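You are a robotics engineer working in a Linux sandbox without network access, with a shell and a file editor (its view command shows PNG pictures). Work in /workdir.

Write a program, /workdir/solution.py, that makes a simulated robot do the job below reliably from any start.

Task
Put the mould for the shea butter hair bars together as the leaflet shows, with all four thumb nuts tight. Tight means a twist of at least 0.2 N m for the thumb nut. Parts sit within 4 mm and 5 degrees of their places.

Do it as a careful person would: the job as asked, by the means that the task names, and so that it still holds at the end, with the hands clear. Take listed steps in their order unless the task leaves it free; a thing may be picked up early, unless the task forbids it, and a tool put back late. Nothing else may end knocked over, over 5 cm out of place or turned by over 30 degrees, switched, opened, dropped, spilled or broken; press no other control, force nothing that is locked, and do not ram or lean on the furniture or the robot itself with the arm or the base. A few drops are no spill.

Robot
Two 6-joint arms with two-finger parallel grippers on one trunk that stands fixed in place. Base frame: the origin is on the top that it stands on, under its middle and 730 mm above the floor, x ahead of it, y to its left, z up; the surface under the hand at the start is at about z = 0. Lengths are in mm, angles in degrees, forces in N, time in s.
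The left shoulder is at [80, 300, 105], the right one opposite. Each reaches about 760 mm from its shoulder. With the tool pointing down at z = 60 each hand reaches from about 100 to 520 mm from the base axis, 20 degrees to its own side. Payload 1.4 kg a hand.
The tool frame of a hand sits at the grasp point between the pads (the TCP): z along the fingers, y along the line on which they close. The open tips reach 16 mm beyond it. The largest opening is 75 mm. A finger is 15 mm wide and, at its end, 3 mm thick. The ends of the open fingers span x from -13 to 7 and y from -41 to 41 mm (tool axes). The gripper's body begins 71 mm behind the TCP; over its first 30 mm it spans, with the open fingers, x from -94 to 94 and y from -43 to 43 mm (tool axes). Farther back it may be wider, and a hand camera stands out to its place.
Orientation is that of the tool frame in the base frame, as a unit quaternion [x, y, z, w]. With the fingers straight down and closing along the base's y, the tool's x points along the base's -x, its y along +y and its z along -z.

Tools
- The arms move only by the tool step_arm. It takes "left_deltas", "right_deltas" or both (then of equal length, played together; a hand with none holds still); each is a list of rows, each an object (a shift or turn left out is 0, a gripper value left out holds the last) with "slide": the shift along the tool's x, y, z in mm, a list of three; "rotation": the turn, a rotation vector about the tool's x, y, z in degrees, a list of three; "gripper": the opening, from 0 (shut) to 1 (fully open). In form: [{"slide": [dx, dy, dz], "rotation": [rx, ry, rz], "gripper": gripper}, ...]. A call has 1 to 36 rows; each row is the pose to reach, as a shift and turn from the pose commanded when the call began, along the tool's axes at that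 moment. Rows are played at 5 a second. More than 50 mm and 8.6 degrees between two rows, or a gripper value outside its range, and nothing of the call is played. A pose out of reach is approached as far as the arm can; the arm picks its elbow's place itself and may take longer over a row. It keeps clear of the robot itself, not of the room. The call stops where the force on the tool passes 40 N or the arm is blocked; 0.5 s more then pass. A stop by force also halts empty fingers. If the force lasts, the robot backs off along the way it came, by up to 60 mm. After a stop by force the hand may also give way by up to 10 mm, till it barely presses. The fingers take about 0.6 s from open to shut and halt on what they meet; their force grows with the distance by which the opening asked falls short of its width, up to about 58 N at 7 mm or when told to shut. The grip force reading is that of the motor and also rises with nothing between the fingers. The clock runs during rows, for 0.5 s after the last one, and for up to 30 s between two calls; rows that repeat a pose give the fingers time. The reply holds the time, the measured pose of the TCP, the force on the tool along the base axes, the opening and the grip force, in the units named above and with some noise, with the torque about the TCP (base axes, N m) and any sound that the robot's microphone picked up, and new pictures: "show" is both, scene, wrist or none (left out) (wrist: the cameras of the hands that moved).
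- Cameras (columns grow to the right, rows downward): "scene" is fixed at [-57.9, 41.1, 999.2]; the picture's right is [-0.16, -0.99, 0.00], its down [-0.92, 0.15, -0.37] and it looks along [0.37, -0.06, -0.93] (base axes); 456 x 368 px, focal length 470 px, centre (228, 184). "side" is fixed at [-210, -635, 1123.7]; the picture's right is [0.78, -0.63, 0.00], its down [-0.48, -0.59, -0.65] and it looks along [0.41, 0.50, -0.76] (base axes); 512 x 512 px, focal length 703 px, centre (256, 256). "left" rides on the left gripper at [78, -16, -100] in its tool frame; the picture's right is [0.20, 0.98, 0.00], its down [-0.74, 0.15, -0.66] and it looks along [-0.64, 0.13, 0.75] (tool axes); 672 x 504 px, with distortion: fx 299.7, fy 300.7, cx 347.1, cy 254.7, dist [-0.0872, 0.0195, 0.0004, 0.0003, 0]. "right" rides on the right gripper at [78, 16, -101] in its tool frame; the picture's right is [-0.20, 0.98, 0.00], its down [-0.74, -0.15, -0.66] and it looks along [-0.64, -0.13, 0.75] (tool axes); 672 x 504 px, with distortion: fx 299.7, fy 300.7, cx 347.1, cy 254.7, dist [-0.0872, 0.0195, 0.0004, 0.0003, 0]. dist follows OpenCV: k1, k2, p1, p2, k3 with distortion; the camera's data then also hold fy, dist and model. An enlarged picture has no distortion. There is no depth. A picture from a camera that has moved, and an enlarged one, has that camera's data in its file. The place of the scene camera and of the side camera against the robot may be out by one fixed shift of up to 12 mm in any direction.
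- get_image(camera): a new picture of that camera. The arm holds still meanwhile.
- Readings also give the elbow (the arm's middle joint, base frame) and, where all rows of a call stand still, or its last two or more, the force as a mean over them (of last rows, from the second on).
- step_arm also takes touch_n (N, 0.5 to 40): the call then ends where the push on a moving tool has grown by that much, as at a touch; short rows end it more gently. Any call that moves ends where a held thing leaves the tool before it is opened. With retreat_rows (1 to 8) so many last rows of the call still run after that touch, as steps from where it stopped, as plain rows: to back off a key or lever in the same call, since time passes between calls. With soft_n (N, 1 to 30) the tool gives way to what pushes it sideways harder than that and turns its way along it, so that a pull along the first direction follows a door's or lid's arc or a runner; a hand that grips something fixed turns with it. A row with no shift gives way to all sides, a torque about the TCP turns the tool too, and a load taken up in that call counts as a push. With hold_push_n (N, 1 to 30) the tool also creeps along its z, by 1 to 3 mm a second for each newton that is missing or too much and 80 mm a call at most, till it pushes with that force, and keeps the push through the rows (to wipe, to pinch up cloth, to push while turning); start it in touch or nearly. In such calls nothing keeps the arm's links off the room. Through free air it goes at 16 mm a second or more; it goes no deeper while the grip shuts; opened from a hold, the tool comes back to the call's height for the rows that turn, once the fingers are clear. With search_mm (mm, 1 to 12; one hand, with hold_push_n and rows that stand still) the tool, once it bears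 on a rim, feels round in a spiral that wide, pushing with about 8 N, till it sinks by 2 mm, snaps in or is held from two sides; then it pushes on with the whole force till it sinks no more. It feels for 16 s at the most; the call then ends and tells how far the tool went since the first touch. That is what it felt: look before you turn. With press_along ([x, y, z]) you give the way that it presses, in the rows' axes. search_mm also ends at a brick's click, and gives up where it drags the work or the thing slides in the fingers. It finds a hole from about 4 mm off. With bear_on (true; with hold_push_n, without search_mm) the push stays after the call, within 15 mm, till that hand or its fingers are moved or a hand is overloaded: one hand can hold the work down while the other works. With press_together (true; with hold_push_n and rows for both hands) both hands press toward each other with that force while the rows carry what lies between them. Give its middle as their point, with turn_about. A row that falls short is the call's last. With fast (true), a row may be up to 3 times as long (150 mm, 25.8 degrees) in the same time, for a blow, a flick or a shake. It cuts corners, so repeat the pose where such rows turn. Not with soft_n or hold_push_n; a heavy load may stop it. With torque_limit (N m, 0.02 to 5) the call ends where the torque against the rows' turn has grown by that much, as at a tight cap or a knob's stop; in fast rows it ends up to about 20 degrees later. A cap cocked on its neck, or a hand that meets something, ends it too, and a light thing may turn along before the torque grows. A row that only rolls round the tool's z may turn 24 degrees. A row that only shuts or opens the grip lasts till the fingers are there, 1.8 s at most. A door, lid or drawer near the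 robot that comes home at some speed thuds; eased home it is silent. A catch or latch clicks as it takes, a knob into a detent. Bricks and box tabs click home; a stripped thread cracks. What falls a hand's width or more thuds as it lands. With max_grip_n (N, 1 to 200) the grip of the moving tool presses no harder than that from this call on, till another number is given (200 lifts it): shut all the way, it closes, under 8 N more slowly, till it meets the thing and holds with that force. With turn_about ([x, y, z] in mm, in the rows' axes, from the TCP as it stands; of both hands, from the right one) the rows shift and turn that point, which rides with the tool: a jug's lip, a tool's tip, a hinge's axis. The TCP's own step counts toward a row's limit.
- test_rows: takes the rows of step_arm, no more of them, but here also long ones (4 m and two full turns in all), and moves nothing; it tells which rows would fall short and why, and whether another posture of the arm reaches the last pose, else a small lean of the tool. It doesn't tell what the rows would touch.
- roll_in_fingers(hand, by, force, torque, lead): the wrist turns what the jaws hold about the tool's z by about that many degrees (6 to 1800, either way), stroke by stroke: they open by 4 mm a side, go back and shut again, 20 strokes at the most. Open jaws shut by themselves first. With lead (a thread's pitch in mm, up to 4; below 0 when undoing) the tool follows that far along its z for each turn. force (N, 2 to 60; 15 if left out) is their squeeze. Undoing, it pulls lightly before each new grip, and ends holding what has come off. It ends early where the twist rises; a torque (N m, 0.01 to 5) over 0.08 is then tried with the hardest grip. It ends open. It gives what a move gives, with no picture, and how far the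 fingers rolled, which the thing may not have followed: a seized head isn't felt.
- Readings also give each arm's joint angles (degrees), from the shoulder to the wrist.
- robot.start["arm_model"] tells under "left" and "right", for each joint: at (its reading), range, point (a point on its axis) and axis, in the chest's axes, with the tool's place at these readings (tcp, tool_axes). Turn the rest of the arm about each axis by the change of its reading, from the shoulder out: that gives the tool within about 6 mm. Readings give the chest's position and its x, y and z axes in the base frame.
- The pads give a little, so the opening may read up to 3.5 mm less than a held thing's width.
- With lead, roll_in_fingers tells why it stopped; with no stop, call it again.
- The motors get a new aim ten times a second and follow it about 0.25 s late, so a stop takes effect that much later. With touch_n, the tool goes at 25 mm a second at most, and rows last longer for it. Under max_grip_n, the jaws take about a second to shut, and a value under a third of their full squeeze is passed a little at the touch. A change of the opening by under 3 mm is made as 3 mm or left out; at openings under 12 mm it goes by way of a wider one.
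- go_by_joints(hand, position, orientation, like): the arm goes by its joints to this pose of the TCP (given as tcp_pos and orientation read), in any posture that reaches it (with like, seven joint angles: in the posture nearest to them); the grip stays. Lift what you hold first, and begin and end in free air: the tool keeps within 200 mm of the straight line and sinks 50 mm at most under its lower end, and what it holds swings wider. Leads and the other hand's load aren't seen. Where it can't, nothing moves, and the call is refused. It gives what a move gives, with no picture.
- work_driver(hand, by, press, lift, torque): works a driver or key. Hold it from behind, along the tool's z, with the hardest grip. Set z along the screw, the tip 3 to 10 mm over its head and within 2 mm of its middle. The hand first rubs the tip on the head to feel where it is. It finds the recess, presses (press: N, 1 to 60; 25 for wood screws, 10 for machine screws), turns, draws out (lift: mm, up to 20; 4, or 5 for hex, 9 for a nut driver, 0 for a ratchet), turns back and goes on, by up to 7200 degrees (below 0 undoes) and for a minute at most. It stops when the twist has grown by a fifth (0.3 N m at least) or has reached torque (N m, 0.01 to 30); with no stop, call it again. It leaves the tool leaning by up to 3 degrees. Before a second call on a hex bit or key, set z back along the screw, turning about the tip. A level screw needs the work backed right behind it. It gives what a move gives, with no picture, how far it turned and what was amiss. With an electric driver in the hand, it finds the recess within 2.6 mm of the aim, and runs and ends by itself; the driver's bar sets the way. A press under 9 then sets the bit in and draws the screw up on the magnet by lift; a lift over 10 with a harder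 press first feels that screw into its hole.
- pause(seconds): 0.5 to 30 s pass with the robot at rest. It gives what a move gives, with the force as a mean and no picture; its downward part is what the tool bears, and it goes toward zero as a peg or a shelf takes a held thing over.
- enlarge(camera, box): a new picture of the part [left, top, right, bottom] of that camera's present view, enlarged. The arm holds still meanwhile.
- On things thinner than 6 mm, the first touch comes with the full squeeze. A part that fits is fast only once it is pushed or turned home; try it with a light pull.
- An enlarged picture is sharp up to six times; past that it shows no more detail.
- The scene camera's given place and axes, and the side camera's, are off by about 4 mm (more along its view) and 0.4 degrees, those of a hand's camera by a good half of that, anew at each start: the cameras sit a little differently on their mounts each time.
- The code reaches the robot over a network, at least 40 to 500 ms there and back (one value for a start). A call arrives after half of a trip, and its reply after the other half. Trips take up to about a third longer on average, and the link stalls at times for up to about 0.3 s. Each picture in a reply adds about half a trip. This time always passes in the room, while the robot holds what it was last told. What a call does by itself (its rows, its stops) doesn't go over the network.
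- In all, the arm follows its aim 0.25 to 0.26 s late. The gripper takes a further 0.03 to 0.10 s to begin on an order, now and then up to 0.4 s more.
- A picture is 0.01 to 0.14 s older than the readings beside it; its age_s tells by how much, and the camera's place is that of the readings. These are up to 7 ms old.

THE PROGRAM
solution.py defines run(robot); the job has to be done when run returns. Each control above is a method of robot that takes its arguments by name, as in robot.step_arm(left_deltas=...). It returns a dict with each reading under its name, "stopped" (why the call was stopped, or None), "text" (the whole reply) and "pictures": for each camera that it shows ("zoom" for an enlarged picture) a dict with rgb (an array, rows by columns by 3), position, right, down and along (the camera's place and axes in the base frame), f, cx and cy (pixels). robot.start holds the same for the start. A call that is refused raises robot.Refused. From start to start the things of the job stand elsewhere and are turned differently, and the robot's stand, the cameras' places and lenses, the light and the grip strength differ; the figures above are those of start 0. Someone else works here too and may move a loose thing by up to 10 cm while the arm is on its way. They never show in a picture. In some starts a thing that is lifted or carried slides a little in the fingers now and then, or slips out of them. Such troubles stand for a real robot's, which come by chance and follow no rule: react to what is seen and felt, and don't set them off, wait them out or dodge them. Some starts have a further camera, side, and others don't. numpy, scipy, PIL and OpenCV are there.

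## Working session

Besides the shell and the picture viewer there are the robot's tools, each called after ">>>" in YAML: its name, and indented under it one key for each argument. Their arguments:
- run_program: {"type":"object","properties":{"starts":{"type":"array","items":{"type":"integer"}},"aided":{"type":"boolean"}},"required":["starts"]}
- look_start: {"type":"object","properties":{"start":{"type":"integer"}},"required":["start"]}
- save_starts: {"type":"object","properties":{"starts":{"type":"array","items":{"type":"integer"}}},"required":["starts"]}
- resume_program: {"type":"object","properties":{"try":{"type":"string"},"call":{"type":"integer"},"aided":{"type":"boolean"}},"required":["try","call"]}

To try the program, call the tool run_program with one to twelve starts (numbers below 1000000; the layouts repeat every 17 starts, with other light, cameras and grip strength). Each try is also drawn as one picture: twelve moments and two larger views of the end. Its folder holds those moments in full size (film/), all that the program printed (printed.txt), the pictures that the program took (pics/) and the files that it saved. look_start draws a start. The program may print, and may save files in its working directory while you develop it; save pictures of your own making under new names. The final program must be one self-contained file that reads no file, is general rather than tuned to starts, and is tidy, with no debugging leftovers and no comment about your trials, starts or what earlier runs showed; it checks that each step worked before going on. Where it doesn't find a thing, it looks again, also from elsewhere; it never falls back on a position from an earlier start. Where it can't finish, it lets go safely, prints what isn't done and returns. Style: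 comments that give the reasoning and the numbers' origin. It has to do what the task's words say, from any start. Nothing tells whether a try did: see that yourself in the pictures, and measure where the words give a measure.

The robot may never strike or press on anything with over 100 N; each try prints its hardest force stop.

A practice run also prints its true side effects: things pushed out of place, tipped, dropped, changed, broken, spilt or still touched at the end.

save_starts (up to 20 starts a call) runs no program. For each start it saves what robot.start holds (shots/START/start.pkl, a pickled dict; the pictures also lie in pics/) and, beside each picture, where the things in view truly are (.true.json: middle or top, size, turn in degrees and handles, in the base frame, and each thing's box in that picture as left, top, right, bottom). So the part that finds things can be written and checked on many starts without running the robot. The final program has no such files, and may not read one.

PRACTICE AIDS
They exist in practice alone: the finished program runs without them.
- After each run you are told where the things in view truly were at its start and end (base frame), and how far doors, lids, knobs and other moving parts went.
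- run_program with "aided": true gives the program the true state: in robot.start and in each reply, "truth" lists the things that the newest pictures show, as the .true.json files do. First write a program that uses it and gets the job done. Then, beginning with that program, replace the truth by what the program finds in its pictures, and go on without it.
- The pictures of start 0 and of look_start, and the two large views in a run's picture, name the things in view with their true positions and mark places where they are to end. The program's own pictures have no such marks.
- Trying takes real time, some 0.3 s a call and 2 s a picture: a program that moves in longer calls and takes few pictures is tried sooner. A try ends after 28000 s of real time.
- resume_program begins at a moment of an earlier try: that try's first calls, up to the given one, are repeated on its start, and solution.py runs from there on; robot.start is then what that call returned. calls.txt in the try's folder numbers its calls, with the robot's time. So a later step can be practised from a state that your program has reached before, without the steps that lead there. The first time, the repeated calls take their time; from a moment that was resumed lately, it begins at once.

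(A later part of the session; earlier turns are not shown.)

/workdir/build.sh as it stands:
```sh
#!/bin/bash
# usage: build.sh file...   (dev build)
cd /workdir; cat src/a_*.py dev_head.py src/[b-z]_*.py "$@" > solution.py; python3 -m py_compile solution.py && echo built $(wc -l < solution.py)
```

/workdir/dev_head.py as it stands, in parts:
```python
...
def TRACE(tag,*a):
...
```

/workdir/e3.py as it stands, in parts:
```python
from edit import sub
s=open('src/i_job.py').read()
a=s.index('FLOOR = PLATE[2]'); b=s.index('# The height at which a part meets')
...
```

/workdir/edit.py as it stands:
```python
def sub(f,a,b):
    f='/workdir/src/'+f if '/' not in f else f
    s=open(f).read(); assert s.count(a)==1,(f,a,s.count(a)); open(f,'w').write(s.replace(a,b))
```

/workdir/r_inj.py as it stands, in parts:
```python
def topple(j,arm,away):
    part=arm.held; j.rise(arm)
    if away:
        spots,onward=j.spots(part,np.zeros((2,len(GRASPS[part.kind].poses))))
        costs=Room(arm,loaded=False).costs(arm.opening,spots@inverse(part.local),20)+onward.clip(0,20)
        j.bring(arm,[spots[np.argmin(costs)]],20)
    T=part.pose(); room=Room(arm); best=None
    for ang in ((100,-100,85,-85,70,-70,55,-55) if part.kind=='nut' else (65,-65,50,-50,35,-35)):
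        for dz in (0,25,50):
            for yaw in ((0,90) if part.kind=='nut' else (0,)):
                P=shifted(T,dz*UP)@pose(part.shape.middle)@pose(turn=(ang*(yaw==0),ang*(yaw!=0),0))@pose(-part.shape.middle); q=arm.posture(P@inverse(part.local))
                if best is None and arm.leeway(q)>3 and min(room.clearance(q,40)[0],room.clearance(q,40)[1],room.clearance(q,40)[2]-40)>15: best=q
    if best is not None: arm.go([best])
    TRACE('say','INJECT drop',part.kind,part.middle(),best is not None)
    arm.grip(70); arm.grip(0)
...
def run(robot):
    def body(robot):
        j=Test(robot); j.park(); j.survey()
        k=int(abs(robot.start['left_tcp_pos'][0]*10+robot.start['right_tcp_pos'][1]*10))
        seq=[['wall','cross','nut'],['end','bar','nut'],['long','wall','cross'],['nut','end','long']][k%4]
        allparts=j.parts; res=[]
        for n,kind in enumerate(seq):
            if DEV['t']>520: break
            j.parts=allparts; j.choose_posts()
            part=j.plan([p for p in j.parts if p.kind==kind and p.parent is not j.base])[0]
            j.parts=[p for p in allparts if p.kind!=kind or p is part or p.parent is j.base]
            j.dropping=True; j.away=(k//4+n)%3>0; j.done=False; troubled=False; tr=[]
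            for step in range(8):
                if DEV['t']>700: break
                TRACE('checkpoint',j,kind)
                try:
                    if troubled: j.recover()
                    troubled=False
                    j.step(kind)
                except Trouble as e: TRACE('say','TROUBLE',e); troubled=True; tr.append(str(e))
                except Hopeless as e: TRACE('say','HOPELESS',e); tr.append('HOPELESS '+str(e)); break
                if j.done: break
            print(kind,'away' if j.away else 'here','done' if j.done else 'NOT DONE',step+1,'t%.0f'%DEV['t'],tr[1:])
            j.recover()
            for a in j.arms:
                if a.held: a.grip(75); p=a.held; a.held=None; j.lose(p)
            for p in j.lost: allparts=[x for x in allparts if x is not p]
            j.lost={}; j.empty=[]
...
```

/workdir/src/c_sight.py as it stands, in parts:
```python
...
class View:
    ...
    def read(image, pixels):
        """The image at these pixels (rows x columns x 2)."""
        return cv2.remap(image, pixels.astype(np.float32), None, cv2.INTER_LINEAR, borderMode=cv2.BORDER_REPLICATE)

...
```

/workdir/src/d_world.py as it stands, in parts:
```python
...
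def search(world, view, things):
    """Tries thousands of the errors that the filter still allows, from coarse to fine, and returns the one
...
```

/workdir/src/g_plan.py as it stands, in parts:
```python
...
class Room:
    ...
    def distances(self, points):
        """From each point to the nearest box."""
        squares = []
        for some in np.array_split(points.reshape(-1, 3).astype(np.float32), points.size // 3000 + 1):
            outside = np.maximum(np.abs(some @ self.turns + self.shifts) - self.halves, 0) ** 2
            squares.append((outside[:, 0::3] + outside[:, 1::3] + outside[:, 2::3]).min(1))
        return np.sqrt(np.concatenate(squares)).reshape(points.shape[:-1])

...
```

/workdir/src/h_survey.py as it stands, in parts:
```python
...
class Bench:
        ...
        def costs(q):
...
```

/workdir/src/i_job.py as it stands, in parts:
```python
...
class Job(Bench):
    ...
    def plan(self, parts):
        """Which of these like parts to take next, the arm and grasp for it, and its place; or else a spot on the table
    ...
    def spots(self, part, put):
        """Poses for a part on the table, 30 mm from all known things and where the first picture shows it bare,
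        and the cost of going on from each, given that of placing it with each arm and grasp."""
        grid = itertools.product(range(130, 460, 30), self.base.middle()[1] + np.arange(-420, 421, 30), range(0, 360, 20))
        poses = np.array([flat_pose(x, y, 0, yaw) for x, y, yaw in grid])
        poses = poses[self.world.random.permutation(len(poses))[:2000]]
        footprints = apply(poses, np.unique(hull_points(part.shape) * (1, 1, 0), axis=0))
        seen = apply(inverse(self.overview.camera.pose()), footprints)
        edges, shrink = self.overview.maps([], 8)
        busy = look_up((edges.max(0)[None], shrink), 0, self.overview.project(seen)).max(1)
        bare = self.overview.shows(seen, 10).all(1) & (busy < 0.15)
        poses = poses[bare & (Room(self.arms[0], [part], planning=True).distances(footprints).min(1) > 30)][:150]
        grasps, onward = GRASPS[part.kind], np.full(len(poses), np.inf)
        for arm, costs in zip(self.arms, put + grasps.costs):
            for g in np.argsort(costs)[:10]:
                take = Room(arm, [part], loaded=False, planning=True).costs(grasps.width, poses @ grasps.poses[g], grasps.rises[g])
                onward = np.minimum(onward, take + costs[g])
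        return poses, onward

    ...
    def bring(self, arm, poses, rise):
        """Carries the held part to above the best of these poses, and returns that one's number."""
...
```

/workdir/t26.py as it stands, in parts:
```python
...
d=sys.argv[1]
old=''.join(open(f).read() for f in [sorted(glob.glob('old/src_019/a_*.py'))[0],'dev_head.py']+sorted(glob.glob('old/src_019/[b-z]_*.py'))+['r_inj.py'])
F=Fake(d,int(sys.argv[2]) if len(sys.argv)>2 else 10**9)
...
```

View /workdir/runs/021_start215/film.png

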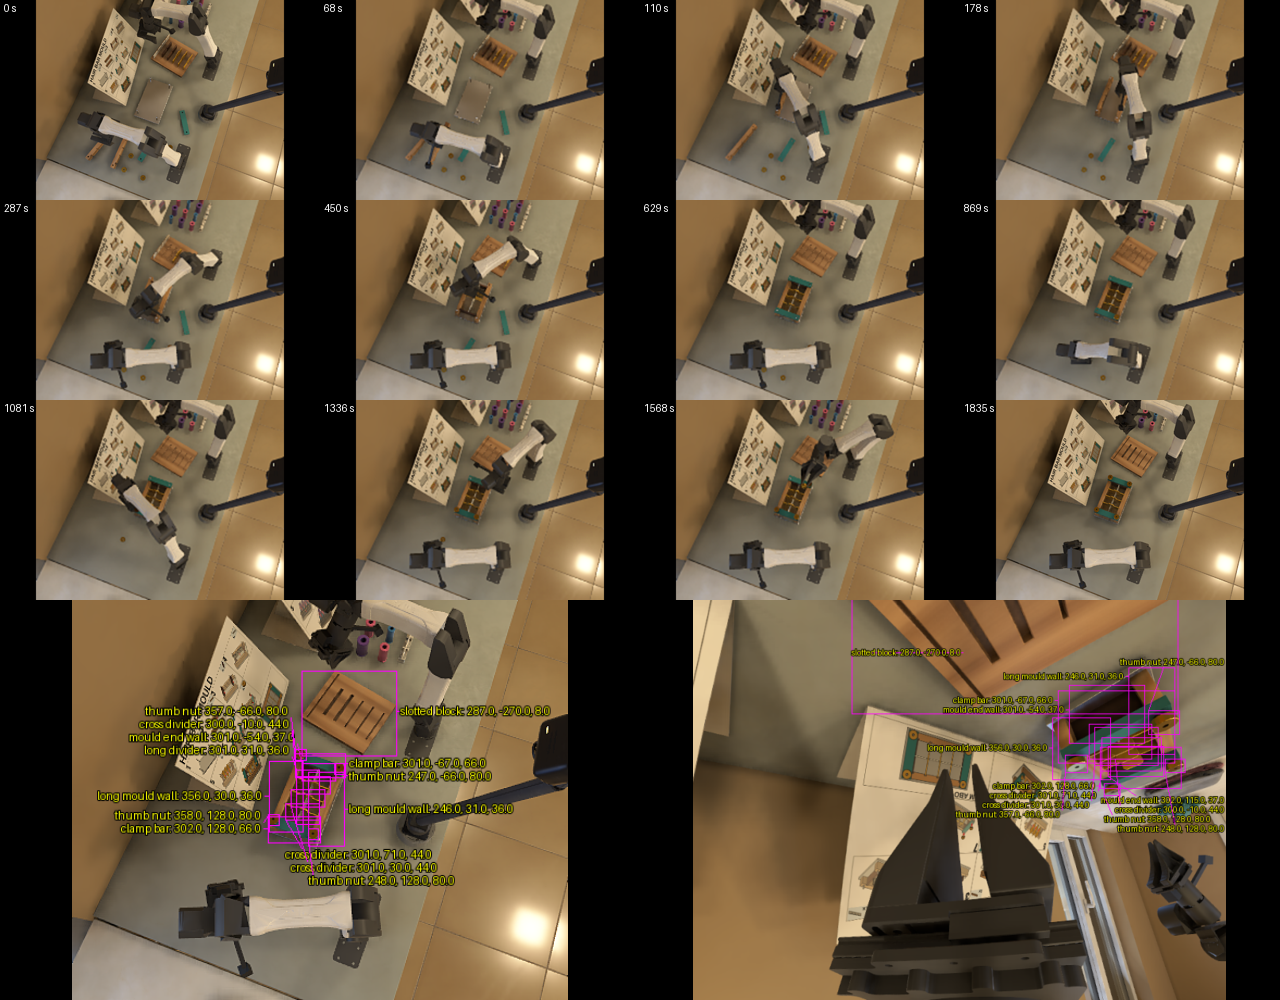

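```bash
cd /workdir && for d in runs/02*; do python3 - $d <<'E'
import sys,re
seq=[];out=[]
for l in open(sys.argv[1]+'/log.txt'):
    m=re.search(r'twist (\S+) lag \[(.*?)\]',l)
    if m: seq.append((float(m[1]),float(m[2].split()[-1])))
    elif 'wound back' in l: seq=[]
    elif 'nut done' in l:
        if seq[-1][0]<0.55: print(sys.argv[1][5:],' '.join('%.2f(%.1f)'%s for s in seq[-14:]))
E
done
```

```text
020_start201 0.40(-2.4) 0.35(-3.1) 0.45(-3.4) 0.46(-3.7) 0.47(-3.7) 0.43(-3.4)
020_start202 0.28(-2.0) 0.42(-2.7) 0.42(-3.6) 0.48(-3.9) 0.48(-3.6) 0.53(-4.3)
020_start202 0.41(2.0) 0.36(2.8) 0.44(3.3) 0.49(3.4) 0.52(3.5) 0.52(3.9)
020_start202 0.22(-2.0) 0.33(-3.4) 0.31(-2.8) 0.43(-3.5) 0.40(-3.1) 0.53(-3.8) 0.47(-3.5) 0.50(-4.1)
020_start205 0.36(-3.1) 0.37(-2.7) 0.27(-2.3) 0.23(-2.2) 0.11(-1.7) 0.02(-0.9) 0.04(-1.1) 0.25(-2.2) 0.37(-2.5) 0.40(-2.9) 0.47(-3.1) 0.45(-3.1) 0.51(-3.3) 0.51(-3.7)
020_start205 0.36(-2.9) 0.50(-3.3) 0.48(-4.0) 0.54(-3.9) 0.49(-3.5) 0.50(-3.5)
020_start206 0.00(-1.2) 0.01(-0.6) 0.03(-0.6) 0.16(-1.0) 0.24(-1.8) 0.39(-2.5) 0.40(-3.1) 0.45(-3.3) 0.53(-3.7) 0.51(-3.8)
020_start207 0.14(1.3) 0.25(2.0) 0.29(2.3) 0.30(2.6) 0.32(2.6) 0.39(3.1) 0.42(3.1) 0.42(3.0) 0.49(3.0) 0.51(3.7)
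021_start211 -0.02(0.6) 0.10(1.0) 0.22(1.9) 0.33(2.8) 0.42(2.8) 0.47(3.1) 0.49(2.9) 0.54(3.4) 0.45(3.9)
021_start212 0.06(1.3) 0.06(0.8) -0.02(0.2) -0.04(0.1) 0.11(1.1) 0.23(1.9) 0.37(2.2) 0.39(3.4) 0.47(3.4) 0.46(3.5) 0.54(3.6) 0.52(3.7)
021_start214 -0.02(0.3) 0.12(1.5) 0.28(2.1) 0.42(2.8) 0.50(3.3) 0.52(3.3) 0.54(3.2) 0.54(3.6)
021_start215 0.30(-2.2) 0.30(-3.0) 0.34(-2.8) 0.37(-2.6) 0.45(-2.8) 0.45(-3.2) 0.50(-3.0) 0.54(-3.6) 0.54(-3.9)
021_start216 0.40(-2.9) 0.43(-3.4) 0.41(-3.5) 0.34(-2.7) 0.37(-3.0) 0.33(-2.1) 0.23(-1.9) 0.11(-1.2) 0.04(-0.9) 0.00(-0.5) 0.23(-1.9) 0.36(-2.8) 0.49(-3.1) 0.54(-3.7)
021_start217 0.40(-2.6) 0.42(-2.9) 0.44(-3.5) 0.51(-3.2) 0.43(-3.3)
021_start218 0.34(-2.4) 0.46(-2.5) 0.45(-2.6) 0.45(-3.1) 0.51(-3.3) 0.51(-3.6)
021_start218 0.28(2.5) 0.39(3.1) 0.41(3.1) 0.46(3.2) 0.51(4.0) 0.53(3.9)
021_start220 -0.01(-0.8) -0.05(-0.7) -0.03(-0.5) 0.15(-1.2) 0.25(-2.4) 0.37(-2.9) 0.39(-3.4) 0.45(-3.6) 0.48(-3.5) 0.52(-3.9) 0.51(-3.6)
021_start220 0.40(-2.2) 0.46(-2.3) 0.42(-2.5) 0.42(-2.8) 0.48(-2.9)
021_start220 0.25(-1.9) 0.14(-1.7) 0.07(-1.1) 0.00(-0.8) -0.07(-0.1) -0.03(-0.5) 0.16(-1.3) 0.26(-2.2) 0.36(-3.0) 0.41(-2.9) 0.42(-3.4) 0.47(-3.3) 0.52(-3.7) 0.52(-4.1)
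021_start220 0.39(-3.1) 0.38(-3.0) 0.38(-2.6) 0.31(-2.1) 0.24(-2.0) 0.21(-1.8) 0.11(-1.1) 0.06(-0.9) 0.02(-1.0) -0.11(-0.2) -0.08(-0.4) 0.17(-1.5) 0.28(-2.2) 0.39(-3.3)
021_start225 0.44(-2.3) 0.41(-2.8) 0.51(-3.6) 0.44(-3.7) 0.49(-3.1)
021_start225 0.45(-3.4) 0.39(-2.9) 0.35(-3.0) 0.30(-2.8) 0.25(-2.3) 0.19(-1.8) 0.17(-1.9) 0.10(-1.3) 0.03(-1.1) -0.02(-1.1) 0.05(-1.2) 0.25(-2.3) 0.30(-2.9) 0.45(-3.7)
```

```bash
cd /workdir && for d in runs/019_* runs/018_*; do grep -A8 "INJECT drop nut" $d/log.txt | grep "close in\|INJECT" | cut -c1-150 | sed "s|^|${d:5} |"; done; cat runs/019_*/printed.txt | grep -v "^calls" | cut -c1-250
```

```text
019_start1   83  243.0 INJECT drop nut [158.5 426.2 148.7] True
019_start11  121  323.3 INJECT drop nut [305.8 364.  171.1] True
019_start13   92  277.4 INJECT drop nut [129.2 665.5 174.4] True
019_start13   99  294.9 close in nut known False kept False at [129.4 666.1 175.4] up [0.64, -0.77, 0.07] y [-0.07, 0.04, 1.0]
019_start2  138  388.7 INJECT drop nut [173.4 381.7 127.4] False
019_start3  136  322.4 INJECT drop nut [264.9 189.7 147. ] True
019_start4  126  348.9 INJECT drop nut [128.8 480.8 175.9] True
019_start5  137  372.4 INJECT drop nut [236.4 225.5 170.7] True
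019_start6   27   77.5 INJECT drop nut [218.1 356.4 168. ] True
019_start9  112  315.5 INJECT drop nut [130.8  67.6 126.7] True
the long divider has left the right hand
long away done 5 t213 []
the long wall has left the left hand
wall here done 3 t340 []
the cross divider has left the right hand
cross away done 5 t520 []
the end wall has left the left hand
end here NOT DONE 8 t114 ['no hand can bring the end to its place', 'no hand can bring the end to its place', 'no hand can bring the end to its place', 'no hand can bring the end to its place', 'no hand can bring the end to its place', 'no hand can b
the clamp bar has left the left hand
bar away NOT DONE 8 t210 ['no hand can bring the bar to its place', 'no hand can bring the bar to its place', 'no hand can bring the bar to its place', 'no hand can bring the bar to its place', 'no hand can bring the bar to its place', 'no hand can b
the thumb nut has left the left hand
nut away done 3 t324 []
the end wall has left the right hand
end away done 3 t167 []
the clamp bar has left the left hand
bar away done 3 t290 []
the thumb nut has left the left hand
nut here NOT DONE 8 t353 ['no hand can take the thumb nut as it lies', 'no hand can take the thumb nut as it lies', 'no hand can take the thumb nut as it lies', 'no hand can take the thumb nut as it lies', 'no hand can take the thumb nut as it lies',
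the end wall has left the left hand
end here NOT DONE 8 t115 ['no hand can take the end wall as it lies', 'no hand can take the end wall as it lies', 'no hand can take the end wall as it lies', 'no hand can take the end wall as it lies', 'no hand can take the end wall as it lies', 'no 
the clamp bar has left the left hand
bar away done 3 t239 []
the thumb nut has left the left hand
nut away done 3 t374 []
the long divider has left the right hand
the long divider has left the right hand
long here done 8 t280 ['the right arm stopped: stopped in row 6 (right hand): the held thing left the tool; the commanded pose is now the measured one']
^^^^^^^^^^^^^^
  File "solution.py", line 2572, in topple
    j.bring(arm,[spots[np.argmin(costs)]],20)
                       ~~~~~~~~~^^^^^^^
    return _wrapfunc(a, 'argmin', axis=axis, out=out, **kwds)
    return bound(*args, **kwds)
ValueError: attempt to get argmin of an empty sequence

the end wall has left the left hand
end away done 5 t251 []
the clamp bar has left the left hand
bar away done 3 t362 []
the thumb nut has left the left hand
nut here done 3 t486 []
the end wall has left the right hand
end away done 5 t189 []
the clamp bar has left the right hand
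bar away done 3 t290 []
the thumb nut has left the left hand
nut here done 6 t466 ['the hands have no room to meet']
the long wall has left the left hand
wall away done 3 t171 []
the cross divider has left the left hand
cross here done 3 t311 []
the thumb nut has left the left hand
nut away done 4 t685 ['what looked like the thumb nut from afar is not it']
the end wall has left the right hand
end away done 5 t235 []
the clamp bar has left the left hand
bar away done 3 t335 []
the thumb nut has left the left hand
nut here done 3 t592 []
the thumb nut has left the left hand
nut here done 3 t171 []
the end wall has left the right hand
end away done 5 t360 []
the long divider has left the right hand
long away done 5 t521 []
the long divider has left the right hand
long here done 5 t209 []
the long wall has left the left hand
wall away done 3 t380 []
the cross divider has left the right hand
cross away done 3 t509 []
the end wall has left the left hand
end away done 5 t217 []
the clamp bar has left the left hand
bar here NOT DONE 8 t272 ['no hand can bring the bar to its place', 'no hand can bring the bar to its place', 'no hand can bring the bar to its place', 'no hand can bring the bar to its place', 'no hand can bring the bar to its place', 'no hand can b
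the thumb nut has left the left hand
nut away done 3 t421 []
```

```bash
cd /workdir && python3 - <<'E'
from edit import sub
sub('i_job.py','''distances(footprints).min(1) > 30)][:150]''','''distances(footprints).min(1) > 30)][:300]''')
s=open('r_inj.py').read()
s=s.replace("seq=[['wall','cross','nut'],['end','bar','nut'],['long','wall','cross'],['nut','end','long']][k%4]","seq=[['nut','nut','wall','nut'],['nut','end','nut','nut'],['nut','bar','nut','nut'],['nut','nut','cross','nut']][k%4]")
s=s.replace("        j.bring(arm,[spots[np.argmin(costs)]],20)","        if len(costs) and np.isfinite(costs.min()): j.bring(arm,[spots[np.argmin(costs)]],20)")
s=s.replace("(100,-100,85,-85,70,-70,55,-55) if part.kind=='nut'","(130,-130,115,-115,100,-100,85,-85,70,-70,55,-55) if part.kind=='nut'")
s=s.replace("            part=j.plan([p for p in j.parts if p.kind==kind and p.parent is not j.base])[0]\n","            try: part=j.plan([p for p in j.parts if p.kind==kind and p.parent is not j.base])[0]\n            except Hemmed: print('hemmed'); continue\n")
s=s.replace("except Trouble as e: TRACE('say','TROUBLE',e); troubled=True; tr.append(str(e))","except (Trouble,ValueError) as e: TRACE('say','TROUBLE',e); troubled=True; tr.append(str(e)[:60])")
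s=s.replace("for step in range(8):","for step in range(10):").replace("DEV['t']>520","DEV['t']>600").replace("DEV['t']>700","DEV['t']>850")
open('r_inj.py','w').write(s)
E
./build.sh r_inj.py
```

```text
built 2688
```

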